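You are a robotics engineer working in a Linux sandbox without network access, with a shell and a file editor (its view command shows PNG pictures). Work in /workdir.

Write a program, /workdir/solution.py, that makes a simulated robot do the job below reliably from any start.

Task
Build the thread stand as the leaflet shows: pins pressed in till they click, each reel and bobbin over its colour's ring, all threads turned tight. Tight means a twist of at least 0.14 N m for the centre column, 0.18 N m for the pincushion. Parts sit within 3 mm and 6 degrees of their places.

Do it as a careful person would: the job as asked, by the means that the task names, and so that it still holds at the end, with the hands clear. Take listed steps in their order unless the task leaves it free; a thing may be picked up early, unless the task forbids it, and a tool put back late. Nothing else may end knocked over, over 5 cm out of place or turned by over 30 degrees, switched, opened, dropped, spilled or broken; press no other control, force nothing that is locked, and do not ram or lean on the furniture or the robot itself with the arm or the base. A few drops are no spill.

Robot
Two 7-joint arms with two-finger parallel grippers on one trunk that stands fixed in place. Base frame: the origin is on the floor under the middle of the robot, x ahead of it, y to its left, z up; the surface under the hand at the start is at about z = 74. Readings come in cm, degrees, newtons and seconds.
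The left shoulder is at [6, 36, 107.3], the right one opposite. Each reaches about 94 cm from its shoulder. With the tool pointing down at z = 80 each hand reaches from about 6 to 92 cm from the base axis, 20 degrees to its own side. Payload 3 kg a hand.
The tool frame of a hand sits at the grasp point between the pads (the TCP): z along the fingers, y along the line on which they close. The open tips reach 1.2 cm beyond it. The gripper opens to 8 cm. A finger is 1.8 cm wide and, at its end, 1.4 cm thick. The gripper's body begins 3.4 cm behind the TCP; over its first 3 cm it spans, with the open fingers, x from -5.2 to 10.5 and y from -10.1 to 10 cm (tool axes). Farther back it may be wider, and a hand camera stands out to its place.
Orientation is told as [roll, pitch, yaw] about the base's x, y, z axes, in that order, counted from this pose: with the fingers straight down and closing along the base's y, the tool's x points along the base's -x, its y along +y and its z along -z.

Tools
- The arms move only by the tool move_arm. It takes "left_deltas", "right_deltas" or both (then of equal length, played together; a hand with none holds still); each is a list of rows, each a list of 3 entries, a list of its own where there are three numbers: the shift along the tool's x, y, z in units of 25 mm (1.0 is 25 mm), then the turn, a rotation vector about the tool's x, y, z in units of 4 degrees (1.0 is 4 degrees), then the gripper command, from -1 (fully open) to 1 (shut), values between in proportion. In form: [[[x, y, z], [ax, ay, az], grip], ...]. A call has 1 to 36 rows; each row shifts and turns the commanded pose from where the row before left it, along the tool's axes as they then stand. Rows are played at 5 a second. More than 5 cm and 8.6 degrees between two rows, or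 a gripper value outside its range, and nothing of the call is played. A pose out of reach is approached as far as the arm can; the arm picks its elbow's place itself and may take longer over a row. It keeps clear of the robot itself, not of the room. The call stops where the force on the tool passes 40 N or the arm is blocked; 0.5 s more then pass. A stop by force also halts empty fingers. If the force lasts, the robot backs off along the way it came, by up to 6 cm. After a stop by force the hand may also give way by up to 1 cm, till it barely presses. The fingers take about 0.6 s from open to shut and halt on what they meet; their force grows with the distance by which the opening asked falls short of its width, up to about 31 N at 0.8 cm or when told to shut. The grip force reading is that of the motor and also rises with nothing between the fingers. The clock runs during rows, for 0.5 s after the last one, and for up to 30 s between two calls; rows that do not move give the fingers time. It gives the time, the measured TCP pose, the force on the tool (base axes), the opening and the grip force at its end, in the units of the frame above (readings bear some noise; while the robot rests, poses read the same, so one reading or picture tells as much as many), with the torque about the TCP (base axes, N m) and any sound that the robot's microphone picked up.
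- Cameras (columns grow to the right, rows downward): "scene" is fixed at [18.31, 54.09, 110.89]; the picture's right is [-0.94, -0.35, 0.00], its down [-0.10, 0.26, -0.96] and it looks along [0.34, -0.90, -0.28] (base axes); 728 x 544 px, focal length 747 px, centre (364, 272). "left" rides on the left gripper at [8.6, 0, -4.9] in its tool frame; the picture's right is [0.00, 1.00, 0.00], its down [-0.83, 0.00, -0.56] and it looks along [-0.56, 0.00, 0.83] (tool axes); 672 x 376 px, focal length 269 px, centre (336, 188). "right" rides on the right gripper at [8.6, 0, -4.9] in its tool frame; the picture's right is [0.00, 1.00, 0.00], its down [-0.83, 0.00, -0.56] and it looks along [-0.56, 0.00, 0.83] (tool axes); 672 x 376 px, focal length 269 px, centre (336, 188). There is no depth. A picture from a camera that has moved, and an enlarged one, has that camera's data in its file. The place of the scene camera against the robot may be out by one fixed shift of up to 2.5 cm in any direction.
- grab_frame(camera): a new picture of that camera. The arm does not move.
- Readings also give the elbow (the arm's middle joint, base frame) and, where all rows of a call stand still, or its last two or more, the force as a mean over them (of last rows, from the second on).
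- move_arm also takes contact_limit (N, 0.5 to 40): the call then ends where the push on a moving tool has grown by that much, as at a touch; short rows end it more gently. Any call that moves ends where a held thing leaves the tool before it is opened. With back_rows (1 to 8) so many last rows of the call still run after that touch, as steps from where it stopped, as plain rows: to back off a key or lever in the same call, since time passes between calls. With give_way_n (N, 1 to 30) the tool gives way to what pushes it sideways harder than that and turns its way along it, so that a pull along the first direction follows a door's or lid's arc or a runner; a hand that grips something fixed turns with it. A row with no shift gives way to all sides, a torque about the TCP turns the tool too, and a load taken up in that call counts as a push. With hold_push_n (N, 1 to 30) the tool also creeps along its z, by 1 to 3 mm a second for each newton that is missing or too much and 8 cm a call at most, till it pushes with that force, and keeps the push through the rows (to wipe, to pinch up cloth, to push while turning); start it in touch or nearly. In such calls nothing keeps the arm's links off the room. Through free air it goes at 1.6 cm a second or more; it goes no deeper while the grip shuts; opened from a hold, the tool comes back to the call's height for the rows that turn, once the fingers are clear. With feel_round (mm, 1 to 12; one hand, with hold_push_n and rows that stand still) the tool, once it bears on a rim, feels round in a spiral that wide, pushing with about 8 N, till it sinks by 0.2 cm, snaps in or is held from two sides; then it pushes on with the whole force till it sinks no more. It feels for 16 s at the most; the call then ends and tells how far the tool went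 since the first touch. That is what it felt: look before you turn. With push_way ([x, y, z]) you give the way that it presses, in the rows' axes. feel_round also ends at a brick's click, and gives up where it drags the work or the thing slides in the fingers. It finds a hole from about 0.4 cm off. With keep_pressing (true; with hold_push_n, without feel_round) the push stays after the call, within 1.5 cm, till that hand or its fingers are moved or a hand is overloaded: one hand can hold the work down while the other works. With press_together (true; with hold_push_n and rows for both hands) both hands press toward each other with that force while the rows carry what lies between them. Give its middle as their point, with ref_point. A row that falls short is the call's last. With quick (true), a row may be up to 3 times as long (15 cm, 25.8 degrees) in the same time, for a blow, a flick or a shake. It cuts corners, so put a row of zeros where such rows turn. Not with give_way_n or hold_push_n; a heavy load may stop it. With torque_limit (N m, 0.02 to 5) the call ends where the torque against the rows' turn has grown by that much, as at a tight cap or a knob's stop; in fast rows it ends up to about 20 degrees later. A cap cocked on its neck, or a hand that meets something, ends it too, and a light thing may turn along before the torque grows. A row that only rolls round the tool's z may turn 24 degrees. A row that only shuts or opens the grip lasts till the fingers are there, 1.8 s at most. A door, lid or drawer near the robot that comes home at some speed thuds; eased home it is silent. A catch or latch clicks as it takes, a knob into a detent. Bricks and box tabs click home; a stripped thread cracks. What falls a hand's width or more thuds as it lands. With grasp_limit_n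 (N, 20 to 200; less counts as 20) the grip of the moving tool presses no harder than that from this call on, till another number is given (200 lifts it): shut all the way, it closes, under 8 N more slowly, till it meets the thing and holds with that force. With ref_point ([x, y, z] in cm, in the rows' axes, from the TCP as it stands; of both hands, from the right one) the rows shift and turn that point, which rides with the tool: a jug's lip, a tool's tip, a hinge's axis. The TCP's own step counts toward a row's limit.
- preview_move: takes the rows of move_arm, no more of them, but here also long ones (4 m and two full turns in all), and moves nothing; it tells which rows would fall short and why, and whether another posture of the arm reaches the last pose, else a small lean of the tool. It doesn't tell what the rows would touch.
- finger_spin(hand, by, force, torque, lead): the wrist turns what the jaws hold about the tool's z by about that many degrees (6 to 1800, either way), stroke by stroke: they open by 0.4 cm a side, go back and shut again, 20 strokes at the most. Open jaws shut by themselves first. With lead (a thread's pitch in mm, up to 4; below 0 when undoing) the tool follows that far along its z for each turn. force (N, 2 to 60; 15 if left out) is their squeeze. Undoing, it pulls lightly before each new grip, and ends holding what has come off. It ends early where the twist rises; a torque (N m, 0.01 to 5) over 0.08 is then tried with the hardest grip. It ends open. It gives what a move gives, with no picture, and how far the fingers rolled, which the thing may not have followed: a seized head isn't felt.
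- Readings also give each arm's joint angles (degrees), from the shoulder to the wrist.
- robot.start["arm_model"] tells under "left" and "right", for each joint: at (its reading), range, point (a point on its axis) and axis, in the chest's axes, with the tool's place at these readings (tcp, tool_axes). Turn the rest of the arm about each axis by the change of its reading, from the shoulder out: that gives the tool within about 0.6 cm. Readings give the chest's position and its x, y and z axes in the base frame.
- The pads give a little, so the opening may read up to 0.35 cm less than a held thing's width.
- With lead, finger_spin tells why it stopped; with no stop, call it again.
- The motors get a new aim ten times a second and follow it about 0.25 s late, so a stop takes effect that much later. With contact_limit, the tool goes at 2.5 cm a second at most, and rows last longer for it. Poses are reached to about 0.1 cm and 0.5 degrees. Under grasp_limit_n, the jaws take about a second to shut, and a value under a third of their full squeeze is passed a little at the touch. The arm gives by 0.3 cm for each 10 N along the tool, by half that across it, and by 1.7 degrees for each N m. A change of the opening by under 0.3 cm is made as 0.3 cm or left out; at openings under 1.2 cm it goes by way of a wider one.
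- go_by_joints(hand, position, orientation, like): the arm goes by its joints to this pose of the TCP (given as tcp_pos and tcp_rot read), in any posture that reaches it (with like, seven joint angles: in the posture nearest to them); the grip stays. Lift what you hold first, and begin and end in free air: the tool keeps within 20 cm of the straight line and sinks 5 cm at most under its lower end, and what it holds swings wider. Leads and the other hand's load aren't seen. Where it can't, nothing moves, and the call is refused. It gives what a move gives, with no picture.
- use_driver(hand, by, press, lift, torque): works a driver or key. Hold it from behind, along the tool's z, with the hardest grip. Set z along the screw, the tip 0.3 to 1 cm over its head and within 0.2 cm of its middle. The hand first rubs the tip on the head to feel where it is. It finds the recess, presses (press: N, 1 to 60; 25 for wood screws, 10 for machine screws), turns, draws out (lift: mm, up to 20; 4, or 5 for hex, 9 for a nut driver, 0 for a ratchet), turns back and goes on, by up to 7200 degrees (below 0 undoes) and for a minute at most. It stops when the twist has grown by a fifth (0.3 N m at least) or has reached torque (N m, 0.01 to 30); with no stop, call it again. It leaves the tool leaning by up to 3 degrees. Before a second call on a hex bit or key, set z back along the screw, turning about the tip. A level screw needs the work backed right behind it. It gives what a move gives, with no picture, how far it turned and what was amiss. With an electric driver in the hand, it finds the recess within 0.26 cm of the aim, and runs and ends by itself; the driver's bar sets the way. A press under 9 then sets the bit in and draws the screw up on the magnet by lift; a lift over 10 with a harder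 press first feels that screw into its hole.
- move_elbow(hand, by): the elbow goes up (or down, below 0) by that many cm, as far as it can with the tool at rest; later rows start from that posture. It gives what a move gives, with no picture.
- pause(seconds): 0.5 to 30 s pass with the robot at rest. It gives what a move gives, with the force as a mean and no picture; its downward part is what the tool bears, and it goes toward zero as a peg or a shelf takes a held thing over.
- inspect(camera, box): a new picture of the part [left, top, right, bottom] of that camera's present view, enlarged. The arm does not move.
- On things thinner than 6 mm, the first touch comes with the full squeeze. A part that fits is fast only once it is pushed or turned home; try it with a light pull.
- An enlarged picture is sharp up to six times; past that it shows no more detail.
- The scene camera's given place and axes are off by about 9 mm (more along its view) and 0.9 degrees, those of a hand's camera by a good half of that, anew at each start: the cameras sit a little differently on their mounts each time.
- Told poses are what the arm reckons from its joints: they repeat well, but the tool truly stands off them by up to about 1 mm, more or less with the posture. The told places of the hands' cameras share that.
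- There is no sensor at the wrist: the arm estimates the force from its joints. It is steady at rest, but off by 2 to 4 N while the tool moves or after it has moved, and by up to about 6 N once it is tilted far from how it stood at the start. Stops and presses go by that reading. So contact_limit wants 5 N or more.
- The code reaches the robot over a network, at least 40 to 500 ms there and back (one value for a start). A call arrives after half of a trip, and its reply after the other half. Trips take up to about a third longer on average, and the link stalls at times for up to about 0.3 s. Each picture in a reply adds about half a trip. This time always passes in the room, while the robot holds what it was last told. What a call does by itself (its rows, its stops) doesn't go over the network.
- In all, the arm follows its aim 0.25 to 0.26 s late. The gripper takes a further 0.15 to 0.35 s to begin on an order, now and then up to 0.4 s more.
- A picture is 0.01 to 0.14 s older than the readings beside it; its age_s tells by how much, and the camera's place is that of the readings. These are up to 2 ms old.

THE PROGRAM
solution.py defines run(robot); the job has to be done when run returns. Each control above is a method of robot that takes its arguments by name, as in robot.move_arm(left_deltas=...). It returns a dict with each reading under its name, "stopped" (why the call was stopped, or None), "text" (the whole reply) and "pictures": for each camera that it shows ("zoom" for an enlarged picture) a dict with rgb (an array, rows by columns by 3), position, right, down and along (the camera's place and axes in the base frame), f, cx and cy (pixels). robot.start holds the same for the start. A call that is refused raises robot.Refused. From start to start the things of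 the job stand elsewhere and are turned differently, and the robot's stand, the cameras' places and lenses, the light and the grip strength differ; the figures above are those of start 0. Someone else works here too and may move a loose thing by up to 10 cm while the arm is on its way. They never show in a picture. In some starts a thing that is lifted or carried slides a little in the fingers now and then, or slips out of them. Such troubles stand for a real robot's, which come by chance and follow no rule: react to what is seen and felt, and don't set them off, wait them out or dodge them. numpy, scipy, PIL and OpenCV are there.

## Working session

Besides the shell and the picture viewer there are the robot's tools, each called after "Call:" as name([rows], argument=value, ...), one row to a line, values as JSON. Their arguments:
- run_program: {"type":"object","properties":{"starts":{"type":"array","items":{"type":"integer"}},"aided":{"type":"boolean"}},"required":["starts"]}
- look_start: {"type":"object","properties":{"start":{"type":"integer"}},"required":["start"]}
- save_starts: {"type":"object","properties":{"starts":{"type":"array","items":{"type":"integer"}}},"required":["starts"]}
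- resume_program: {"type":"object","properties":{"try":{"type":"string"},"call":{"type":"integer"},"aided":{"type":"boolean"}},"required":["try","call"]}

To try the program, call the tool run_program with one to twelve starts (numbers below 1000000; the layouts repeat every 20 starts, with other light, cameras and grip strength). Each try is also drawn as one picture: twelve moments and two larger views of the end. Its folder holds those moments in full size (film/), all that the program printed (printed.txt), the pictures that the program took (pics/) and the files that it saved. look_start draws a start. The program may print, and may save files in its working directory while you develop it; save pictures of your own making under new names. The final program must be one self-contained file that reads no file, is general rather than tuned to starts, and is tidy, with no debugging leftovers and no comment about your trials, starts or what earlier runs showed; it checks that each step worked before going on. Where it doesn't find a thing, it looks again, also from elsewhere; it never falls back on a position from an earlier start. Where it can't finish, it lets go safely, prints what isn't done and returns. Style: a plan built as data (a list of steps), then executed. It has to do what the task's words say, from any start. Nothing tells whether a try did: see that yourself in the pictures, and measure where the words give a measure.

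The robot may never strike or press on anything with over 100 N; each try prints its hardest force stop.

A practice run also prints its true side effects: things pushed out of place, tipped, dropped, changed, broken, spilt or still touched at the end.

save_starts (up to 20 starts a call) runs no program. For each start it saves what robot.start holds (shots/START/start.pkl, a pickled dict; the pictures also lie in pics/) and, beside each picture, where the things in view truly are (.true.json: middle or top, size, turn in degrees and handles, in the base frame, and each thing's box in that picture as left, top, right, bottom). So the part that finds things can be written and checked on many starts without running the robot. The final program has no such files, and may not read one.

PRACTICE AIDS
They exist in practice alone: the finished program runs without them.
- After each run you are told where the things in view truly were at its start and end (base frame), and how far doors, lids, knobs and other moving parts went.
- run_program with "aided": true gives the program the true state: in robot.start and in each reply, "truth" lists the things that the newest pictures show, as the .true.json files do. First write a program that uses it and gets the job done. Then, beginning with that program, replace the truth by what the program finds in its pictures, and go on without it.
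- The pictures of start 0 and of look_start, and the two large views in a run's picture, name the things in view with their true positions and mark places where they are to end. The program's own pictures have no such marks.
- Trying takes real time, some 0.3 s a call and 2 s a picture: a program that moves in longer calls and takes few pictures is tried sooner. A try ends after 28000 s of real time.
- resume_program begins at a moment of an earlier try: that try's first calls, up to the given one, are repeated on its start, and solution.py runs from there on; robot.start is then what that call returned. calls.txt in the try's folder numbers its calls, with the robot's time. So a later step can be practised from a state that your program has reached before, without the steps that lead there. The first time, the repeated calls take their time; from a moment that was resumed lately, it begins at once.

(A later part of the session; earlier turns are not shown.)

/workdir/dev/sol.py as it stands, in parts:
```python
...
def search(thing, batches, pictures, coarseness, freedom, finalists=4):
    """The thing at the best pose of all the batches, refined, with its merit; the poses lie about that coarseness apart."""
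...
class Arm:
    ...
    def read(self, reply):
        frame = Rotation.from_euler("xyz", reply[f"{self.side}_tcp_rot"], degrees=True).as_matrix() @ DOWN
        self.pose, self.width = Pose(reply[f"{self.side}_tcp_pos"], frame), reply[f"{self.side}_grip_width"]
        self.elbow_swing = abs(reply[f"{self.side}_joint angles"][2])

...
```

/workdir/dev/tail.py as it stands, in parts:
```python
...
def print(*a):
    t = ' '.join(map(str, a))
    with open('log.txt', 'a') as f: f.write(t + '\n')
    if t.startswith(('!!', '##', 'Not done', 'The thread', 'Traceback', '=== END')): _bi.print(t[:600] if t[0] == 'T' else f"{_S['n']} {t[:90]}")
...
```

View /workdir/pics/a.png

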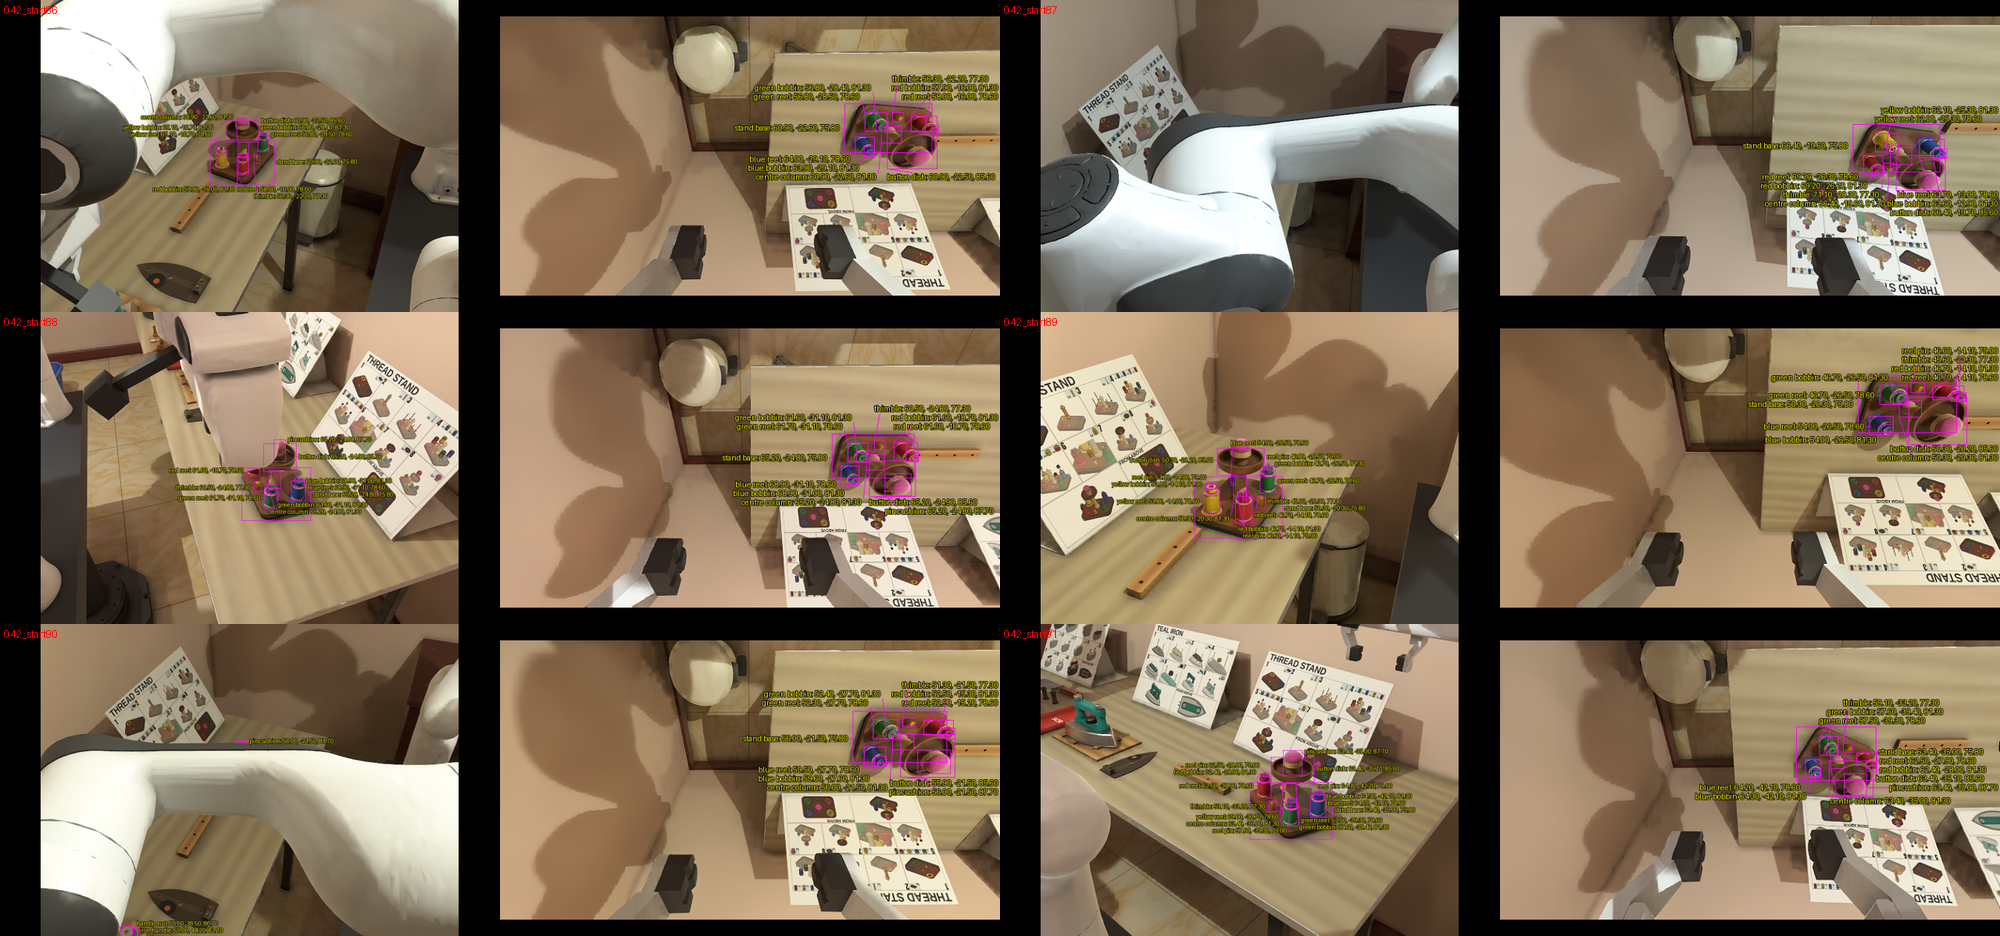

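```bash
cd /workdir && grep "finger" runs/042_start86/log.txt | cut -c1-60,150-420 | tail -4; cat > dev/chk.py <<'E'
import sys,glob,re
from collections import Counter
for d in sorted(glob.glob(f'/workdir/runs/{sys.argv[1]}_*')):
    L=open(d+'/log.txt').read().split('\n')
    snaps=sum('snap' in l for l in L)
    tq=[l for l in L if ' finger ' in l and re.search(r'stopped.*torque',l.split('J[')[-1])]
    steps=Counter(l[4:].split(' call')[0] for l in L if l.startswith('=== ') and 'END' not in l)
    lows=sum(l.startswith('   lower False') for l in L)
    print(d.split('/')[-1],'snaps',snaps,'tight',len(tq),'misses',lows,{k:v for k,v in steps.items() if v>1},'picks',sum(l.startswith('   pick ') for l in L),[l[3:60] for l in L if l.startswith('!!')],L[-2])
E
python dev/chk.py 042
```

```text
   73 t364 r finger {'by': 720.0, 'force': 20, 'torque': 0.212 33 24] fingers rolled: 16.0 | strokes: 2 | stopped: the twist at the wrist rose to the torque asked for
  290 t1008 r finger {'by': 720.0, 'force': 20, 'torque': 0.8 2] fingers rolled: 720.0 | strokes: 6
  291 t1063 r finger {'by': 720.0, 'force': 20, 'torque': 0. 2] fingers rolled: 720.0 | strokes: 6
  292 t1076 r finger {'by': 720.0, 'force': 20, 'torque': 0.8 14] fingers rolled: 2.0 | strokes: 2 | stopped: the twist at the wrist rose to the torque asked for
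042_start86 snaps 4 tight 2 misses 0 {'centre column': 3} picks 18 [] === END calls 301 wall 1111
042_start87 snaps 4 tight 2 misses 0 {'centre column': 2} picks 17 [] === END calls 312 wall 1091
042_start88 snaps 4 tight 2 misses 0 {'centre column': 2, 'thimble': 2} picks 18 [] === END calls 314 wall 1089
042_start89 snaps 4 tight 2 misses 0 {'centre column': 3, 'red reel': 2} picks 18 ['not in the expected place: red reel'] === END calls 324 wall 1146
042_start90 snaps 4 tight 2 misses 0 {'centre column': 2, 'thimble': 2} picks 18 [] === END calls 309 wall 1089
042_start91 snaps 4 tight 2 misses 0 {'centre column': 2} picks 17 [] === END calls 301 wall 1093
```

Call:
run_program(starts=[92,93,94,95,96,97])

```text
start 92: the program ran to its end; ended at 1082 s after 307 calls; force stops 0; side effects: none; picture: runs/043_start92/film.png
truly, at the start (base frame, cm): stand base middle [67.0, -35.6, 75.8], turned -179.0 degrees; red reel middle [49.1, -11.7, 76.1], turned -117.0 degrees; red bobbin middle [58.4, -58.9, 74.6], turned 87.0 degrees; yellow reel middle [57.8, 0.1, 76.1], turned -77.0 degrees; yellow bobbin middle [74.5, -7.1, 74.6], turned -131.0 degrees; blue reel middle [69.4, -20.9, 76.1], turned 82.0 degrees; blue bobbin middle [52.3, -28.0, 74.6], turned 69.0 degrees; green reel middle [72.3, 5.2, 76.1], turned 66.0 degrees; green bobbin middle [53.4, -19.7, 74.6], turned 166.0 degrees; thimble middle [57.1, -51.7, 75.1], turned 167.0 degrees; button dish middle [71.9, -57.2, 74.9], turned -177.0 degrees; reel pin middle [64.5, -1.5, 78.4], turned 90.0 degrees; reel pin middle [64.5, -6.5, 78.4], turned 90.0 degrees; reel pin middle [64.5, -11.5, 78.4], turned 90.0 degrees; reel pin middle [64.5, -16.5, 78.4], turned 90.0 degrees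; centre column middle [47.7, -56.7, 75.6], turned 55.0 degrees
truly, at the end (base frame, cm): stand base middle [67.1, -35.6, 75.8], turned -179.0 degrees; red reel middle [73.1, -31.9, 78.6], turned -115.0 degrees; red bobbin middle [73.1, -31.9, 81.3], turned 105.0 degrees; yellow reel middle [73.2, -39.1, 78.6], turned -77.0 degrees; yellow bobbin middle [73.2, -39.1, 81.3], turned -130.0 degrees; blue reel middle [60.8, -39.3, 78.6], turned 83.0 degrees; blue bobbin middle [60.9, -39.3, 81.3], turned 120.0 degrees; green reel middle [60.7, -32.2, 78.6], turned 57.0 degrees; green bobbin middle [60.8, -32.1, 81.3], turned 146.0 degrees; thimble middle [67.0, -30.9, 77.3], turned -66.0 degrees; button dish middle [67.0, -35.7, 85.6], turned -176.0 degrees; reel pin middle [73.2, -31.9, 79.0], turned 93.0 degrees; reel pin middle [73.3, -39.1, 79.0], turned 29.0 degrees; reel pin middle [60.9, -39.3, 79.0], turned 89.0 degrees; reel pin middle [60.8, -32.1, 79.0], turned 93.0 degrees; centre column middle [67.1, -35.6, 81.3], turned -118.0 degrees
The thread stand is built.
307 === END calls 307 wall 1198

start 93: the program ran to its end; ended at 1237 s after 343 calls; force stops 0; side effects: none; picture: runs/043_start93/film.png
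truly, at the start (base frame, cm): stand base middle [61.0, -26.5, 75.8], turned -90.0 degrees; red reel middle [48.5, -17.6, 76.1], turned 157.0 degrees; red bobbin middle [74.4, -12.6, 74.6], turned 106.0 degrees; yellow reel middle [47.2, -1.4, 76.1], turned -69.0 degrees; yellow bobbin middle [58.1, -11.5, 74.6], turned 153.0 degrees; blue reel middle [51.0, 6.9, 76.1], turned -131.0 degrees; blue bobbin middle [48.1, -32.0, 74.6], turned -84.0 degrees; green reel middle [74.9, -6.8, 76.1], turned -65.0 degrees; green bobbin middle [69.8, -13.3, 74.6], turned 43.0 degrees; thimble middle [58.3, -53.3, 75.1], turned 92.0 degrees; button dish middle [64.6, -44.4, 74.9], turned 69.0 degrees; reel pin middle [64.5, 3.5, 78.4], turned 90.0 degrees; reel pin middle [64.5, -1.5, 78.4], turned 90.0 degrees; reel pin middle [64.5, -6.5, 78.4], turned 90.0 degrees; reel pin middle [64.5, -11.5, 78.4], turned 90.0 degrees; centre column middle [51.1, -44.3, 75.6], turned -90.0 degrees
truly, at the end (base frame, cm): stand base middle [61.0, -26.5, 75.8], turned -90.0 degrees; red reel middle [57.3, -20.3, 78.6], turned 157.0 degrees; red bobbin middle [57.4, -20.3, 81.3], turned 105.0 degrees; yellow reel middle [64.6, -20.3, 78.6], turned -69.0 degrees; yellow bobbin middle [64.5, -20.3, 81.3], turned -137.0 degrees; blue reel middle [64.5, -32.8, 78.6], turned -131.0 degrees; blue bobbin middle [64.6, -32.7, 81.3], turned -87.0 degrees; green reel middle [57.3, -32.6, 78.6], turned -65.0 degrees; green bobbin middle [57.4, -32.7, 81.3], turned 52.0 degrees; thimble middle [56.3, -26.5, 77.3], turned 70.0 degrees; button dish middle [60.9, -26.4, 85.6], turned 77.0 degrees; reel pin middle [57.4, -20.3, 79.0], turned 91.0 degrees; reel pin middle [64.6, -32.7, 79.0], turned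 75.0 degrees; reel pin middle [57.4, -32.7, 79.0], turned 89.0 degrees; centre column middle [61.0, -26.5, 81.3], turned 82.0 degrees; pincushion middle [61.0, -26.5, 87.7], turned 81.0 degrees
53 !! the centre column slipped out of the fingers
103 !! the pin for the blue ring has shifted in the fingers
The thread stand is built.
343 === END calls 343 wall 1301

start 94: the program ran to its end; ended at 1196 s after 318 calls; force stops 0; side effects: none; picture: runs/043_start94/film.png
truly, at the start (base frame, cm): stand base middle [68.3, -27.1, 75.8], turned -104.0 degrees; red reel middle [84.4, -27.8, 76.1], turned 159.0 degrees; red bobbin middle [86.7, -14.0, 74.6], turned 121.0 degrees; yellow reel middle [69.4, -0.1, 76.1], turned -161.0 degrees; yellow bobbin middle [71.2, -41.9, 74.6], turned -1.0 degrees; blue reel middle [80.6, -20.9, 76.1], turned 177.0 degrees; blue bobbin middle [61.0, 2.5, 74.6], turned 45.0 degrees; green reel middle [79.1, 5.9, 76.1], turned -106.0 degrees; green bobbin middle [55.7, -11.1, 74.6], turned 127.0 degrees; thimble middle [54.0, -19.0, 75.1], turned 138.0 degrees; button dish middle [71.2, -50.9, 74.9], turned -94.0 degrees; reel pin middle [74.5, 3.5, 78.4], turned 90.0 degrees; reel pin middle [74.5, -1.5, 78.4], turned 90.0 degrees; reel pin middle [74.5, -6.5, 78.4], turned 90.0 degrees; reel pin middle [74.5, -11.5, 78.4], turned 90.0 degrees; centre column middle [84.0, -36.7, 75.6], turned 51.0 degrees
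truly, at the end (base frame, cm): stand base middle [68.3, -27.1, 75.8], turned -104.0 degrees; red reel middle [66.3, -20.1, 78.6], turned 126.0 degrees; red bobbin middle [66.3, -20.2, 81.3], turned 15.0 degrees; yellow reel middle [73.4, -21.9, 78.6], turned -165.0 degrees; yellow bobbin middle [73.3, -21.9, 81.3], turned -44.0 degrees; blue reel middle [70.2, -34.1, 78.6], turned 162.0 degrees; blue bobbin middle [70.2, -33.9, 81.3], turned 57.0 degrees; green reel middle [63.3, -32.1, 78.6], turned -60.0 degrees; green bobbin middle [63.2, -32.2, 81.3], turned 123.0 degrees; thimble middle [63.7, -25.9, 77.3], turned -179.0 degrees; button dish middle [68.2, -27.0, 85.6], turned -98.0 degrees; reel pin middle [66.3, -20.2, 79.0], turned 84.0 degrees; reel pin middle [73.3, -21.9, 79.0], turned 85.0 degrees; reel pin middle [70.2, -34.0, 79.0], turned 95.0 degrees; reel pin middle [63.2, -32.2, 79.0], turned 87.0 degrees; centre column middle [68.3, -27.1, 81.3], turned -111.0 degrees
The thread stand is built.
318 === END calls 318 wall 1347

start 95: the program ran to its end; ended at 1197 s after 312 calls; force stops 0; side effects: none; picture: runs/043_start95/film.png
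truly, at the start (base frame, cm): stand base middle [58.7, -29.3, 75.8], turned 174.0 degrees; red reel middle [48.4, -12.1, 76.1], turned -85.0 degrees; red bobbin middle [44.2, -25.0, 74.6], turned 48.0 degrees; yellow reel middle [47.9, -3.1, 76.1], turned 114.0 degrees; yellow bobbin middle [42.1, -6.7, 74.6], turned -173.0 degrees; blue reel middle [68.6, -16.7, 76.1], turned 123.0 degrees; blue bobbin middle [42.8, -12.8, 74.6], turned -99.0 degrees; green reel middle [65.9, -3.2, 76.1], turned 27.0 degrees; green bobbin middle [56.2, -51.9, 74.6], turned -108.0 degrees; thimble middle [62.9, -40.6, 75.1], turned 22.0 degrees; button dish middle [69.7, -53.0, 74.9], turned 81.0 degrees; reel pin middle [59.5, -1.5, 78.4], turned 90.0 degrees; reel pin middle [59.5, -6.5, 78.4], turned 90.0 degrees; reel pin middle [59.5, -11.5, 78.4], turned 90.0 degrees; reel pin middle [59.5, -16.5, 78.4], turned 90.0 degrees; centre column middle [43.6, -39.7, 75.6], turned 102.0 degrees
truly, at the end (base frame, cm): stand base middle [58.7, -29.2, 75.8], turned 174.0 degrees; red reel middle [65.1, -26.3, 78.6], turned -81.0 degrees; red bobbin middle [65.2, -26.3, 81.3], turned 72.0 degrees; yellow reel middle [64.4, -33.5, 78.6], turned 118.0 degrees; yellow bobbin middle [64.5, -33.5, 81.3], turned -163.0 degrees; blue reel middle [52.0, -32.2, 78.6], turned 147.0 degrees; blue bobbin middle [52.1, -32.2, 81.3], turned -93.0 degrees; green reel middle [52.8, -25.0, 78.6], turned 32.0 degrees; green bobbin middle [52.8, -25.0, 81.3], turned -107.0 degrees; thimble middle [59.1, -24.5, 77.3], turned -164.0 degrees; button dish middle [58.7, -29.2, 85.6], turned 87.0 degrees; reel pin middle [65.2, -26.3, 79.0], turned 92.0 degrees; reel pin middle [64.5, -33.5, 79.0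], turned 96.0 degrees; reel pin middle [52.1, -32.2, 79.0], turned 146.0 degrees; reel pin middle [52.8, -25.0, 79.0], turned 84.0 degrees; centre column middle [58.7, -29.2, 81.3], turned -65.0 degrees
257 !! not in the expected place: button dish
The thread stand is built.
312 === END calls 312 wall 1289

start 96: the program ran to its end; ended at 1136 s after 312 calls; force stops 0; side effects: none; picture: runs/043_start96/film.png
truly, at the start (base frame, cm): stand base middle [53.4, -26.7, 75.8], turned -93.0 degrees; red reel middle [70.8, -35.8, 76.1], turned 41.0 degrees; red bobbin middle [52.0, -13.6, 74.6], turned 66.0 degrees; yellow reel middle [52.2, -2.0, 76.1], turned 52.0 degrees; yellow bobbin middle [65.8, -26.1, 74.6], turned -102.0 degrees; blue reel middle [70.0, -2.5, 76.1], turned -140.0 degrees; blue bobbin middle [38.9, -43.8, 74.6], turned -178.0 degrees; green reel middle [44.3, -10.6, 76.1], turned 35.0 degrees; green bobbin middle [52.1, -48.0, 74.6], turned 169.0 degrees; thimble middle [69.7, -48.1, 75.1], turned 7.0 degrees; button dish middle [60.5, -45.5, 74.9], turned 88.0 degrees; reel pin middle [59.5, 3.5, 78.4], turned 90.0 degrees; reel pin middle [59.5, -1.5, 78.4], turned 90.0 degrees; reel pin middle [59.5, -6.5, 78.4], turned 90.0 degrees; reel pin middle [59.5, -11.5, 78.4], turned 90.0 degrees; centre column middle [47.9, -51.6, 75.6], turned 166.0 degrees
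truly, at the end (base frame, cm): stand base middle [53.4, -26.7, 75.8], turned -93.0 degrees; red reel middle [50.1, -20.3, 78.6], turned 78.0 degrees; red bobbin middle [50.2, -20.4, 81.3], turned 103.0 degrees; yellow reel middle [57.3, -20.8, 78.6], turned 49.0 degrees; yellow bobbin middle [57.3, -20.6, 81.3], turned -175.0 degrees; blue reel middle [56.8, -33.2, 78.6], turned -143.0 degrees; blue bobbin middle [56.8, -33.0, 81.3], turned 180.0 degrees; green reel middle [49.6, -32.7, 78.6], turned 43.0 degrees; green bobbin middle [49.6, -32.8, 81.3], turned -153.0 degrees; thimble middle [48.8, -26.5, 77.3], turned 84.0 degrees; button dish middle [53.5, -26.7, 85.6], turned 85.0 degrees; reel pin middle [50.2, -20.4, 79.0], turned 89.0 degrees; reel pin middle [56.7, -33.1, 79.0], turned 88.0 degrees; reel pin middle [49.6, -32.8, 79.0], turned 86.0 degrees; centre column middle [53.4, -26.7, 81.3], turned -128.0 degrees; pincushion middle [53.4, -26.7, 87.7], turned -172.0 degrees
The thread stand is built.
312 === END calls 312 wall 1243

start 97: the program ran to its end; ended at 1190 s after 325 calls; force stops 0; side effects: none; picture: runs/043_start97/film.png
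truly, at the start (base frame, cm): stand base middle [55.0, -25.8, 75.8], turned -91.0 degrees; red reel middle [76.3, 6.0, 76.1], turned 34.0 degrees; red bobbin middle [68.0, -40.6, 74.6], turned 21.0 degrees; yellow reel middle [70.5, 1.6, 76.1], turned 96.0 degrees; yellow bobbin middle [49.9, -2.8, 74.6], turned -119.0 degrees; blue reel middle [43.9, 4.2, 76.1], turned 131.0 degrees; blue bobbin middle [42.5, -20.9, 74.6], turned 27.0 degrees; green reel middle [67.9, -16.7, 76.1], turned 32.0 degrees; green bobbin middle [43.8, -12.5, 74.6], turned -131.0 degrees; thimble middle [40.6, -27.9, 75.1], turned -100.0 degrees; button dish middle [57.0, -50.5, 74.9], turned 172.0 degrees; reel pin middle [59.5, 3.5, 78.4], turned 90.0 degrees; reel pin middle [59.5, -1.5, 78.4], turned 90.0 degrees; reel pin middle [59.5, -6.5, 78.4], turned 90.0 degrees; reel pin middle [59.5, -11.5, 78.4], turned 90.0 degrees; centre column middle [47.6, -39.1, 75.6], turned 147.0 degrees
truly, at the end (base frame, cm): stand base middle [55.0, -25.8, 75.8], turned -91.0 degrees; red reel middle [51.5, -19.5, 78.6], turned 13.0 degrees; red bobbin middle [51.6, -19.5, 81.3], turned 38.0 degrees; yellow reel middle [58.7, -19.7, 78.6], turned 95.0 degrees; yellow bobbin middle [58.7, -19.7, 81.3], turned -115.0 degrees; blue reel middle [58.6, -32.0, 78.6], turned 129.0 degrees; blue bobbin middle [58.5, -32.0, 81.3], turned 27.0 degrees; green reel middle [51.2, -32.0, 78.6], turned 62.0 degrees; green bobbin middle [51.4, -31.9, 81.3], turned -122.0 degrees; thimble middle [50.4, -25.7, 77.3], turned -118.0 degrees; button dish middle [55.1, -25.7, 85.6], turned 168.0 degrees; reel pin middle [51.5, -19.5, 79.0], turned 90.0 degrees; reel pin middle [58.5, -32.0, 79.0], turned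 90.0 degrees; reel pin middle [51.3, -31.9, 79.0], turned 88.0 degrees; centre column middle [55.0, -25.8, 81.3], turned -90.0 degrees; pincushion middle [55.0, -25.8, 87.7], turned 79.0 degrees
176 !! not in the expected place: red reel
The thread stand is built.
325 === END calls 325 wall 1233
```

```bash
cd /workdir && python dev/chk.py 043
```

```text
043_start92 snaps 4 tight 2 misses 0 {'centre column': 2} picks 17 [] === END calls 307 wall 1198
043_start93 snaps 4 tight 2 misses 0 {'centre column': 3, 'pin for the blue ring': 2, 'thimble': 2} picks 20 ['the centre column slipped out of the fingers', 'the pin for the blue ring has shifted in the fingers'] === END calls 343 wall 1301
043_start94 snaps 4 tight 2 misses 0 {'centre column': 3} picks 18 [] === END calls 318 wall 1347
043_start95 snaps 4 tight 2 misses 0 {'centre column': 2, 'button dish': 2} picks 17 ['not in the expected place: button dish'] === END calls 312 wall 1289
043_start96 snaps 4 tight 2 misses 0 {'centre column': 2, 'thimble': 2} picks 18 [] === END calls 312 wall 1243
043_start97 snaps 4 tight 2 misses 0 {'centre column': 3, 'red reel': 2} picks 18 ['not in the expected place: red reel'] === END calls 325 wall 1233
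```

Call:
run_program(starts=[98,99,100,101,102,103])

```text
start 98: the program ran to its end; ended at 1121 s after 313 calls; force stops 0; side effects: none; picture: runs/044_start98/film.png
truly, at the start (base frame, cm): stand base middle [54.1, -19.6, 75.8], turned -87.0 degrees; red reel middle [48.8, -1.7, 76.1], turned -18.0 degrees; red bobbin middle [52.7, -48.8, 74.6], turned -23.0 degrees; yellow reel middle [66.6, 8.0, 76.1], turned 76.0 degrees; yellow bobbin middle [63.9, -11.0, 74.6], turned -172.0 degrees; blue reel middle [54.7, 3.8, 76.1], turned -91.0 degrees; blue bobbin middle [70.3, -19.1, 74.6], turned 46.0 degrees; green reel middle [43.0, 8.5, 76.1], turned 157.0 degrees; green bobbin middle [41.9, -30.3, 74.6], turned 60.0 degrees; thimble middle [65.7, -18.9, 75.1], turned 149.0 degrees; button dish middle [58.7, -39.0, 74.9], turned -63.0 degrees; reel pin middle [59.5, 8.5, 78.4], turned 90.0 degrees; reel pin middle [59.5, 3.5, 78.4], turned 90.0 degrees; reel pin middle [59.5, -1.5, 78.4], turned 90.0 degrees; reel pin middle [59.5, -6.5, 78.4], turned 90.0 degrees; centre column middle [70.4, -31.4, 75.6], turned -117.0 degrees
truly, at the end (base frame, cm): stand base middle [54.1, -19.6, 75.8], turned -87.0 degrees; red reel middle [50.3, -13.5, 78.6], turned -4.0 degrees; red bobbin middle [50.3, -13.4, 81.3], turned -20.0 degrees; yellow reel middle [57.3, -13.1, 78.6], turned 79.0 degrees; yellow bobbin middle [57.3, -13.2, 81.3], turned -137.0 degrees; blue reel middle [58.0, -25.7, 78.6], turned -88.0 degrees; blue bobbin middle [57.9, -25.6, 81.3], turned 28.0 degrees; green reel middle [50.7, -26.0, 78.6], turned 159.0 degrees; green bobbin middle [50.7, -26.0, 81.3], turned 42.0 degrees; thimble middle [49.5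, -19.8, 77.3], turned 130.0 degrees; button dish middle [54.1, -19.5, 85.6], turned -80.0 degrees; reel pin middle [50.2, -13.5, 79.0], turned 94.0 degrees; reel pin middle [57.4, -13.2, 79.0], turned 91.0 degrees; reel pin middle [58.0, -25.6, 79.0], turned 94.0 degrees; reel pin middle [50.8, -26.0, 79.0], turned 91.0 degrees; centre column middle [54.1, -19.6, 81.3], turned -83.0 degrees
The thread stand is built.
313 === END calls 313 wall 1145

start 99: the program ran to its end; ended at 1500 s after 437 calls; force stops 0; side effects: none; picture: runs/044_start99/film.png
truly, at the start (base frame, cm): stand base middle [46.0, -21.5, 75.8], turned -90.0 degrees; red reel middle [35.6, -40.2, 76.1], turned -103.0 degrees; red bobbin middle [31.8, -15.3, 74.6], turned -158.0 degrees; yellow reel middle [38.0, -6.3, 76.1], turned -68.0 degrees; yellow bobbin middle [32.3, -21.9, 74.6], turned -143.0 degrees; blue reel middle [44.0, -1.1, 76.1], turned 119.0 degrees; blue bobbin middle [32.8, -45.4, 74.6], turned 31.0 degrees; green reel middle [57.8, 2.7, 76.1], turned 129.0 degrees; green bobbin middle [40.3, -34.2, 74.6], turned -5.0 degrees; thimble middle [57.7, -32.4, 75.1], turned -148.0 degrees; button dish middle [51.6, -44.3, 74.9], turned -142.0 degrees; reel pin middle [49.5, 8.5, 78.4], turned 90.0 degrees; reel pin middle [49.5, 3.5, 78.4], turned 90.0 degrees; reel pin middle [49.5, -1.5, 78.4], turned 90.0 degrees; reel pin middle [49.5, -6.5, 78.4], turned 90.0 degrees; centre column middle [61.7, -13.3, 75.6], turned 48.0 degrees
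truly, at the end (base frame, cm): stand base middle [46.0, -21.5, 75.8], turned -90.0 degrees; red reel middle [42.4, -15.3, 78.6], turned 37.0 degrees; red bobbin middle [42.4, -15.3, 81.3], turned -158.0 degrees; yellow reel middle [49.6, -15.3, 78.6], turned -57.0 degrees; yellow bobbin middle [49.7, -15.3, 81.3], turned -104.0 degrees; blue reel middle [49.7, -27.6, 78.6], turned -71.0 degrees; blue bobbin middle [49.7, -27.7, 81.3], turned 30.0 degrees; green reel middle [42.4, -27.6, 78.6], turned 124.0 degrees; green bobbin middle [42.5, -27.7, 81.3], turned 0.0 degrees; thimble middle [41.4, -21.4, 77.3], turned -98.0 degrees; button dish middle [46.1, -21.5, 85.6], turned -149.0 degrees; reel pin middle [42.4, -15.3, 79.0], turned 92.0 degrees; reel pin middle [49.6, -15.3, 79.0], turned 89.0 degrees; reel pin middle [49.6, -27.7, 79.0], turned 93.0 degrees; reel pin middle [42.4, -27.7, 79.0], turned 88.0 degrees; centre column middle [46.0, -21.5, 81.3], turned -82.0 degrees
67 !! the centre column slipped out of the fingers
160 !! not in the expected place: green reel
194 !! the blue reel slipped out of the fingers
353 !! the button dish slipped out of the fingers
373 !! the button dish slipped out of the fingers
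The thread stand is built.
437 === END calls 437 wall 1453

start 100: the program ran to its end; ended at 1252 s after 344 calls; force stops 0; side effects: none; picture: runs/044_start100/film.png
truly, at the start (base frame, cm): stand base middle [46.0, -26.5, 75.8], turned -90.0 degrees; red reel middle [36.3, -7.9, 76.1], turned 138.0 degrees; red bobbin middle [42.3, -3.5, 74.6], turned 121.0 degrees; yellow reel middle [53.7, -13.3, 76.1], turned 90.0 degrees; yellow bobbin middle [42.2, -11.5, 74.6], turned 82.0 degrees; blue reel middle [60.7, 9.6, 76.1], turned 173.0 degrees; blue bobbin middle [33.8, -33.5, 74.6], turned 58.0 degrees; green reel middle [35.8, 0.4, 76.1], turned -91.0 degrees; green bobbin middle [44.7, -39.9, 74.6], turned 132.0 degrees; thimble middle [43.3, -57.0, 75.1], turned 34.0 degrees; button dish middle [48.6, -48.4, 74.9], turned 3.0 degrees; reel pin middle [49.5, 3.5, 78.4], turned 90.0 degrees; reel pin middle [49.5, -1.5, 78.4], turned 90.0 degrees; reel pin middle [49.5, -6.5, 78.4], turned 90.0 degrees; reel pin middle [49.5, -11.5, 78.4], turned 90.0 degrees; centre column middle [36.0, -40.5, 75.6], turned -46.0 degrees
truly, at the end (base frame, cm): stand base middle [46.0, -26.5, 75.8], turned -90.0 degrees; red reel middle [42.5, -20.3, 78.6], turned 138.0 degrees; red bobbin middle [42.4, -20.3, 81.3], turned 122.0 degrees; yellow reel middle [49.5, -20.3, 78.6], turned 99.0 degrees; yellow bobbin middle [49.5, -20.3, 81.3], turned 152.0 degrees; blue reel middle [49.5, -32.7, 78.6], turned 164.0 degrees; blue bobbin middle [49.6, -32.6, 81.3], turned -13.0 degrees; green reel middle [42.4, -32.8, 78.6], turned -92.0 degrees; green bobbin middle [42.5, -32.7, 81.3], turned 179.0 degrees; thimble middle [41.3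, -26.5, 77.3], turned 20.0 degrees; button dish middle [46.1, -26.5, 85.6], turned 5.0 degrees; reel pin middle [42.4, -20.3, 79.0], turned 91.0 degrees; reel pin middle [49.6, -20.3, 79.0], turned 88.0 degrees; reel pin middle [49.6, -32.7, 79.0], turned 91.0 degrees; reel pin middle [42.4, -32.7, 79.0], turned 59.0 degrees; centre column middle [46.0, -26.5, 81.3], turned -69.0 degrees
The thread stand is built.
344 === END calls 344 wall 1260

start 101: the program ran to its end; ended at 1139 s after 313 calls; force stops 0; side effects: none; picture: runs/044_start101/film.png
truly, at the start (base frame, cm): stand base middle [66.1, -25.9, 75.8], turned 31.0 degrees; red reel middle [82.9, 1.7, 76.1], turned -90.0 degrees; red bobbin middle [56.0, -44.9, 74.6], turned -18.0 degrees; yellow reel middle [54.8, 1.4, 76.1], turned 85.0 degrees; yellow bobbin middle [50.9, -11.5, 74.6], turned -3.0 degrees; blue reel middle [47.2, -6.0, 76.1], turned 7.0 degrees; blue bobbin middle [59.7, -10.9, 74.6], turned 132.0 degrees; green reel middle [69.2, 0.9, 76.1], turned -146.0 degrees; green bobbin middle [50.0, -34.7, 74.6], turned -175.0 degrees; thimble middle [59.4, -54.4, 75.1], turned 23.0 degrees; button dish middle [65.5, -44.5, 74.9], turned 90.0 degrees; reel pin middle [64.5, 3.5, 78.4], turned 90.0 degrees; reel pin middle [64.5, -1.5, 78.4], turned 90.0 degrees; reel pin middle [64.5, -6.5, 78.4], turned 90.0 degrees; reel pin middle [64.5, -11.5, 78.4], turned 90.0 degrees; centre column middle [47.7, -47.3, 75.6], turned 57.0 degrees
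truly, at the end (base frame, cm): stand base middle [66.1, -25.9, 75.8], turned 31.0 degrees; red reel middle [62.6, -32.0, 78.6], turned 21.0 degrees; red bobbin middle [62.5, -32.1, 81.3], turned -18.0 degrees; yellow reel middle [59.0, -25.9, 78.6], turned 61.0 degrees; yellow bobbin middle [59.0, -25.9, 81.3], turned -3.0 degrees; blue reel middle [69.7, -19.6, 78.6], turned 7.0 degrees; blue bobbin middle [69.5, -19.6, 81.3], turned 119.0 degrees; green reel middle [73.3, -25.7, 78.6], turned -144.0 degrees; green bobbin middle [73.3, -25.8, 81.3], turned -162.0 degrees; thimble middle [68.4, -29.9, 77.3], turned 62.0 degrees; button dish middle [66.1, -25.8, 85.6], turned 98.0 degrees; reel pin middle [62.6, -32.1, 79.0], turned 92.0 degrees; reel pin middle [58.9, -25.9, 79.0], turned 122.0 degrees; reel pin middle [69.6, -19.6, 79.0], turned 90.0 degrees; reel pin middle [73.3, -25.8, 79.0], turned 59.0 degrees; centre column middle [66.1, -25.9, 81.3], turned -91.0 degrees
154 !! not in the expected place: yellow reel
The thread stand is built.
313 === END calls 313 wall 1231

start 102: the program ran to its end; ended at 1263 s after 340 calls; force stops 0; side effects: none; picture: runs/044_start102/film.png
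truly, at the start (base frame, cm): stand base middle [44.3, -20.1, 75.8], turned -84.0 degrees; red reel middle [58.9, 2.9, 76.1], turned -19.0 degrees; red bobbin middle [57.1, -26.3, 74.6], turned 80.0 degrees; yellow reel middle [33.0, -8.7, 76.1], turned -17.0 degrees; yellow bobbin middle [60.9, 10.7, 74.6], turned -75.0 degrees; blue reel middle [44.3, 9.5, 76.1], turned -57.0 degrees; blue bobbin middle [31.3, -13.9, 74.6], turned 12.0 degrees; green reel middle [44.0, -5.6, 76.1], turned 77.0 degrees; green bobbin middle [44.3, -0.1, 74.6], turned -6.0 degrees; thimble middle [62.9, -18.3, 75.1], turned -23.0 degrees; button dish middle [57.8, -43.4, 74.9], turned -105.0 degrees; reel pin middle [49.5, 8.5, 78.4], turned 90.0 degrees; reel pin middle [49.5, 3.5, 78.4], turned 90.0 degrees; reel pin middle [49.5, -1.5, 78.4], turned 90.0 degrees; reel pin middle [49.5, -6.5, 78.4], turned 90.0 degrees; centre column middle [43.2, -45.8, 75.6], turned -11.0 degrees
truly, at the end (base frame, cm): stand base middle [44.2, -20.1, 75.8], turned -84.0 degrees; red reel middle [40.0, -14.3, 78.6], turned -24.0 degrees; red bobbin middle [40.0, -14.3, 81.3], turned 87.0 degrees; yellow reel middle [47.2, -13.5, 78.6], turned -21.0 degrees; yellow bobbin middle [47.2, -13.6, 81.3], turned -79.0 degrees; blue reel middle [48.5, -25.9, 78.6], turned -59.0 degrees; blue bobbin middle [48.4, -25.8, 81.3], turned 42.0 degrees; green reel middle [41.3, -26.6, 78.6], turned 61.0 degrees; green bobbin middle [41.3, -26.7, 81.3], turned 5.0 degrees; thimble middle [39.6, -20.5, 77.3], turned -17.0 degrees; button dish middle [44.3, -20.1, 85.6], turned -106.0 degrees; reel pin middle [48.5, -25.9, 79.0], turned 85.0 degrees; reel pin middle [41.3, -26.6, 79.0], turned 68.0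 degrees; centre column middle [44.2, -20.1, 81.3], turned -80.0 degrees; pincushion middle [44.2, -20.1, 87.7], turned 35.0 degrees; iron hood middle [45.0, 43.8, 77.9], turned -90.0 degrees
68 !! the pin for the green ring slipped out of the fingers
286 !! not in the expected place: button dish
The thread stand is built.
340 === END calls 340 wall 1256

start 103: the program ran to its end; ended at 1118 s after 299 calls; force stops 0; side effects: none; picture: runs/044_start103/film.png
truly, at the start (base frame, cm): stand base middle [66.2, -29.0, 75.8], turned 160.0 degrees; red reel middle [54.2, 0.4, 76.1], turned 13.0 degrees; red bobbin middle [50.0, -16.1, 74.6], turned -89.0 degrees; yellow reel middle [70.8, 6.2, 76.1], turned -172.0 degrees; yellow bobbin middle [58.2, -6.3, 74.6], turned -121.0 degrees; blue reel middle [48.4, -1.0, 76.1], turned 29.0 degrees; blue bobbin middle [57.9, -14.8, 74.6], turned 146.0 degrees; green reel middle [44.9, -22.5, 76.1], turned 7.0 degrees; green bobbin middle [51.0, -30.9, 74.6], turned 27.0 degrees; thimble middle [70.8, -45.2, 75.1], turned -140.0 degrees; button dish middle [59.2, -46.6, 74.9], turned -180.0 degrees; reel pin middle [64.5, -1.5, 78.4], turned 90.0 degrees; reel pin middle [64.5, -6.5, 78.4], turned 90.0 degrees; reel pin middle [64.5, -11.5, 78.4], turned 90.0 degrees; reel pin middle [64.5, -16.5, 78.4], turned 90.0 degrees; centre column middle [55.2, -59.2, 75.6], turned 11.0 degrees
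truly, at the end (base frame, cm): stand base middle [66.2, -29.0, 75.8], turned 160.0 degrees; red reel middle [73.2, -27.7, 78.6], turned 14.0 degrees; red bobbin middle [73.2, -27.7, 81.3], turned -87.0 degrees; yellow reel middle [70.8, -34.5, 78.6], turned 163.0 degrees; yellow bobbin middle [70.8, -34.4, 81.3], turned -122.0 degrees; blue reel middle [59.1, -30.3, 78.6], turned 38.0 degrees; blue bobbin middle [59.2, -30.3, 81.3], turned 129.0 degrees; green reel middle [61.6, -23.4, 78.6], turned 7.0 degrees; green bobbin middle [61.5, -23.5, 81.3], turned -23.0 degrees; thimble middle [67.8, -24.6, 77.3], turned 2.0 degrees; button dish middle [66.3, -29.0, 85.6], turned 157.0 degrees; reel pin middle [73.3, -27.7, 79.0], turned 92.0 degrees; reel pin middle [70.8, -34.4, 79.0], turned 79.0 degrees; reel pin middle [59.2, -30.3, 79.0], turned 133.0 degrees; reel pin middle [61.5, -23.5, 79.0], turned 110.0 degrees; centre column middle [66.2, -29.0, 81.3], turned -116.0 degrees
The thread stand is built.
299 === END calls 299 wall 1166
```

```bash
cd /workdir && python dev/chk.py 044 && awk '/=== button dish/{f=1} f' runs/044_start99/log.txt | cut -c1-230 | head -90
```

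```text
044_start100 snaps 4 tight 2 misses 0 {'centre column': 3, 'thimble': 2, 'pincushion': 2} picks 21 [] === END calls 344 wall 1260
044_start101 snaps 4 tight 2 misses 1 {'centre column': 2, 'yellow reel': 2} picks 17 ['not in the expected place: yellow reel'] === END calls 313 wall 1231
044_start102 snaps 4 tight 2 misses 0 {'centre column': 2, 'pin for the green ring': 2, 'button dish': 2} picks 18 ['the pin for the green ring slipped out of the fingers', 'not in the expected place: button dish'] === END calls 340 wall 1256
044_start103 snaps 4 tight 2 misses 0 {'centre column': 2} picks 17 [] === END calls 299 wall 1166
044_start98 snaps 4 tight 2 misses 0 {'centre column': 2, 'thimble': 2} picks 18 [] === END calls 313 wall 1145
044_start99 snaps 4 tight 2 misses 2 {'centre column': 4, 'green reel': 2, 'blue reel': 2, 'thimble': 2, 'button dish': 3} picks 23 ['the centre column slipped out of the fingers', 'not in the expected place: green reel', 'the blue reel slipped out of the fingers', 'the button dish slipped out of the fingers', 'the button dish slipped out of the fingers'] === END calls 437 wall 1453
=== button dish call 345 wall 1126
   next_move button dish right cost 2.4 yaw 100 tilt -0 roll 0 direct 
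  346 t1155 l move_a36  [43.88 59.28 120.19] [0.0 -0.3 0.0] F[3 -1 1] w2.94 J[-4 -23 -23 122 -9 80 -24] 
  347 t1157 l move_a5  [43.91 59.25 120.19] [0.1 -0.2 0.0] F[3 -1 -0] w2.94 J[-4 -23 -23 121 -9 80 -24] 
  348 t1162 r move_a22  [56.01 -43.57 80.06] [-0.2 0.1 100.3] F[0 -2 -1] w2.23 J[16 25 -21 135 22 24 -125] 
  349 picture pick/new
   refit button dish True [51.56 -44.40 74.00] ax[0.00 -0.00 1.00] [0.84 0.66 0.89] 
   track_stand True [46.04 -21.64 74.00] -89.9  
  350 t1165 r move_a3  [56.01 -43.57 80.06] [-0.1 0.1 100.3] F[0 -2 -1] w2.23 J[16 25 -21 135 22 24 -125] 
  351 t1167 r move_a9 {'contact_limit': 10} [56.05 -43.61 76.19] [-0.1 0.1 100.3] F[-0 -2 2] w2.23 J[12 30 -17 133 26 19 -127] 
  352 t1169 r move_a3  [56.05 -43.60 76.20] [-0.1 0.1 100.3] F[-0 -2 2] w0.38 J[12 30 -17 133 26 19 -127] 
   pick button dish held [-0.02 4.60 2.19] ax[0.00 -0.00 -1.00] (11s)
  353 t1174 r move_a27  [55.96 -43.61 88.61] [-0.2 0.2 100.3] F[1 -2 -1] w0.00 J[19 12 -27 136 9 33 -116] heard: thud | stopped in row 12 (right hand): the held thing left the tool
!! the button dish slipped out of the fingers
  354 t1175 r move_a3  [55.98 -43.62 88.58] [-0.1 0.1 100.3] F[1 -2 -0] w1.01 J[19 12 -27 136 10 33 -116] 
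=== button dish call 354 wall 1144
  355 t1177 r move_a7  [56.03 -43.69 96.87] [-0.1 0.1 100.3] F[-1 -0 0] w1.01 J[20 1 -28 134 0 45 -109] 
  356 t1179 r move_a3  [56.04 -43.69 96.86] [-0.1 0.1 100.3] F[-1 -1 0] w0.00 J[20 1 -28 134 0 45 -109] 
  357 t1185 r move_a26  [51.40 -44.27 92.47] [-0.1 20.2 -45.4] F[-0 -1 -0] w0.00 J[17 8 -31 131 16 61 20] 
  358 picture look_at/looks_round
  359 t1190 r move_a16  [51.32 -44.48 92.50] [-0.1 20.2 24.6] F[-1 -2 0] w0.00 J[18 8 -26 131 -9 59 -27] 
  360 picture look_at/looks_round
  361 t1194 r move_a16  [51.48 -47.86 92.21] [-0.1 10.0 89.5] F[0 -2 -1] w0.00 J[13 0 -26 144 -17 35 -89] 
  362 picture look_at/looks_round
   seek button dish True [51.65 -44.47 74.00] ax[0.00 0.00 1.00] [0.67 0.94 3.00] 
  363 t1199 r move_a15  [53.12 -43.45 85.61] [0.2 20.1 34.6] F[1 -2 2] w0.00 J[24 19 -29 131 -5 49 -36] 
  364 picture look_at/looks_round
  365 t1204 r move_a19  [52.70 -45.97 85.56] [0.3 20.0 -55.4] F[-0 -0 2] w0.00 J[19 20 -35 129 30 54 17] 
  366 picture look_at/looks_round
   refit button dish True [51.34 -44.09 74.00] ax[0.00 0.00 1.00] [0.89 1.00 2.00] 
   next_move button dish right cost 2.4 yaw 70 tilt 0 roll 0 direct 
  367 t1212 r move_a24  [55.76 -45.66 80.05] [-0.2 0.0 70.0] F[-0 -3 -0] w2.21 J[1 23 -10 135 11 22 -89] 
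  368 picture pick/new
   refit button dish True [51.36 -44.08 74.00] ax[0.00 -0.00 1.00] [0.79 0.84 0.89] 
   track_stand True [46.04 -21.53 74.00] -90.0 [0.22 0.29] 
  369 t1215 r move_a3  [55.76 -45.65 80.05] [-0.2 0.0 70.0] F[-0 -3 -0] w2.21 J[1 23 -10 135 11 22 -89] 
  370 t1218 r move_a9 {'contact_limit': 10} [55.76 -45.62 76.20] [-0.2 0.0 70.0] F[-0 -2 3] w2.21 J[0 29 -9 133 14 18 -91] 
  371 t1220 r move_a5  [55.72 -45.73 76.06] [-0.2 0.0 70.0] F[-0 -2 2] w2.21 J[-0 29 -9 133 14 18 -91] 
  372 t1221 r move_a3  [55.71 -45.72 76.06] [-0.1 0.0 70.0] F[-1 -2 2] w0.27 J[0 29 -9 133 14 18 -91] 
   pick button dish held [-0.06 4.60 2.05] ax[-0.00 -0.00 -1.00] (8s)
  373 t1226 r move_a26  [55.66 -45.67 88.14] [-0.2 0.0 70.0] F[0 -1 -1] w0.00 J[4 11 -14 136 5 32 -85] stopped in row 11 (right hand): the held thing left the tool
!! the button dish slipped out of the fingers
  374 t1228 r move_a3  [55.66 -45.68 88.15] [-0.2 0.0 70.0] F[0 -1 -0] w1.01 J[4 11 -14 136 5 32 -85] 
=== button dish call 374 wall 1175
  375 t1230 r move_a7  [55.62 -45.70 96.89] [-0.2 0.0 70.0] F[-0 -1 0] w1.01 J[4 1 -15 134 0 45 -81] 
  376 t1232 r move_a3  [55.62 -45.70 96.88] [-0.2 0.0 70.0] F[-0 -2 0] w0.00 J[4 1 -15 134 0 45 -81] 
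  377 t1237 r move_a22  [51.26 -43.87 92.48] [-0.2 19.9 -45.2] F[1 -1 2] w0.00 J[4 7 -17 132 14 60 23] 
  378 picture look_at/looks_round
  379 t1241 r move_a16  [51.21 -44.11 92.46] [0.1 19.8 25.1] F[-0 -2 2] w0.00 J[6 7 -12 132 -10 59 -25] 
  380 picture look_at/looks_round
  381 t1246 r move_a16  [51.38 -47.46 92.19] [0.0 10.2 90.0] F[0 -2 -0] w0.00 J[1 0 -14 144 -18 35 -88] 
  382 picture look_at/looks_round
   seek button dish True [56.16 -46.13 74.00] ax[0.00 0.00 1.00] [0.67 0.98 2.72] 
  383 t1251 r move_a15  [57.55 -45.11 85.63] [-0.3 19.9 33.5] F[1 -1 1] w0.00 J[9 23 -16 121 -8 52 -34] 
  384 picture look_at/looks_round
  385 t1256 r move_a19  [57.09 -47.62 85.69] [-0.1 19.9 -56.2] F[0 0 0] w0.00 J[4 24 -21 120 25 56 22] 
  386 picture look_at/looks_round
   refit button dish True [55.90 -45.75 74.00] ax[0.00 0.00 1.00] [0.89 0.99 2.00] 
   next_move button dish right cost 2.4 yaw -30 tilt 0 roll 0 direct 
  387 t1262 r move_a12  [58.20 -41.75 80.14] [0.1 0.0 -30.0] F[0 -2 1] w2.21 J[12 26 -17 131 18 25 11] 
  388 picture pick/new
   refit button dish True [55.89 -45.74 74.00] ax[0.00 0.00 1.00] [0.86 1.00 0.90] 
   track_stand True [46.01 -21.50 74.00] -89.8  
  389 t1265 r move_a3  [58.20 -41.75 80.15] [0.1 0.0 -30.0] F[0 -2 1] w2.21 J[12 26 -17 131 18 25 11] 
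  390 t1268 r move_a9 {'contact_limit': 10} [58.21 -41.74 76.22] [0.1 0.0 -30.0] F[-0 -2 1] w2.21 J[11 32 -15 129 22 21 8] 
  391 t1269 r move_a3  [58.22 -41.73 76.23] [0.1 0.0 -30.0] F[-0 -2 1] w0.40 J[11 32 -15 129 22 21 8] 
   pick button dish held [0.01 -4.60 2.22] ax[-0.00 0.00 -1.00] (7s)
  392 t1278 r move_a28  [48.24 -17.53 91.01] [0.2 0.0 -30.0] F[2 -1 -0] w0.40 J[35 1 -11 145 1 34 53] 
  393 picture line_up/engage
   measure_load [-0.03 -4.60 2.22] ax[-0.00 0.00 -1.00] [0.75 0.99 0.78] 
   track_stand True [46.03 -21.55 74.00] -90.3 [0.29 0.25] [0.11 0.23] [0.36 0.30] [0.46 0.41] [0.24 0.20] [0.88 0.85] 
  394 t1282 r move_a7  [48.24 -17.51 89.12] [0.1 0.0 -30.0] F[0 -1 1] w0.40 J[35 4 -11 145 2 31 52] 
  395 t1283 r move_a5  [48.28 -17.61 89.10] [0.1 0.0 -30.0] F[0 -2 -0] w0.40 J[35 4 -11 145 2 31 52] 
  396 t1285 r move_a5  [48.33 -17.53 89.04] [0.2 0.0 -30.0] F[-1 -2 -1] w0.40 J[35 4 -11 145 2 31 52] 
  397 t1288 r move_a13 {'contact_limit': 7} [48.38 -17.54 87.02] [0.1 0.0 -30.0] F[0 -2 0] w0.40 J[34 7 -11 145 3 28 51] 
   lower True above 0.09 lead 1.70 gap 0.10 foot [0.06 0.05] load [-0.03 -4.60 2.22] 
  398 t1290 r move_a3  [48.38 -17.54 87.03] [0.2 0.0 -30.0] F[0 -2 0] w2.18 J[34 7 -11 145 3 28 51] 
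  399 t1292 r move_a6  [48.29 -17.55 90.51] [0.2 0.0 -30.0] F[0 -2 -1] w2.18 J[34 2 -11 145 1 34 53] 
  400 picture leave/rest
   track_stand True [46.03 -21.55 74.00] -89.9 [0.25 0.22] [0.08 0.23] [0.22 0.22] [0.79 0.66] [0.90 0.87] 
=== pincushion call 400 wall 1222
   next_move pincushion left cost 7.7 yaw 70 tilt 0 roll 0 direct 
  401 t1300 r move_a25  [44.01 -59.43 120.14] [-0.1 0.2 0.1] F[1 -1 2] w2.18 J[17 -28 -39 120 -18 82 -16] 
  402 t1309 l move_a36  [43.88 -25.20 89.74] [-0.1 -0.2 63.8] F[2 0 1] w5.44 J[65 42 -8 84 7 55 118] 
  403 t1314 l move_a14  [35.23 -32.70 80.86] [-0.2 -0.2 70.0] F[2 -0 0] w5.44 J[94 64 -40 71 42 60 119] 
  404 t1315 l move_e {'by': 30} [35.24 -32.70 80.87] [-0.2 -0.2 70.0] F[2 -0 -0] w5.44 J[94 64 -40 71 42 60 118] left hand out of reach, approached as far as the arm can: row 1
  405 picture pick/new
   refit pincushion True [35.23 -32.65 74.00] ax[0.00 -0.00 1.00] [0.88 1.00 1.00] 
   track_stand True [45.97 -21.54 74.00] -89.6 [0.12 0.26] [0.73 0.75] 
  406 t1318 l move_a3  [35.23 -32.69 80.98] [0.3 0.1 70.0] F[2 -0 1] w5.44 J[93 64 -40 71 42 60 118] 
```

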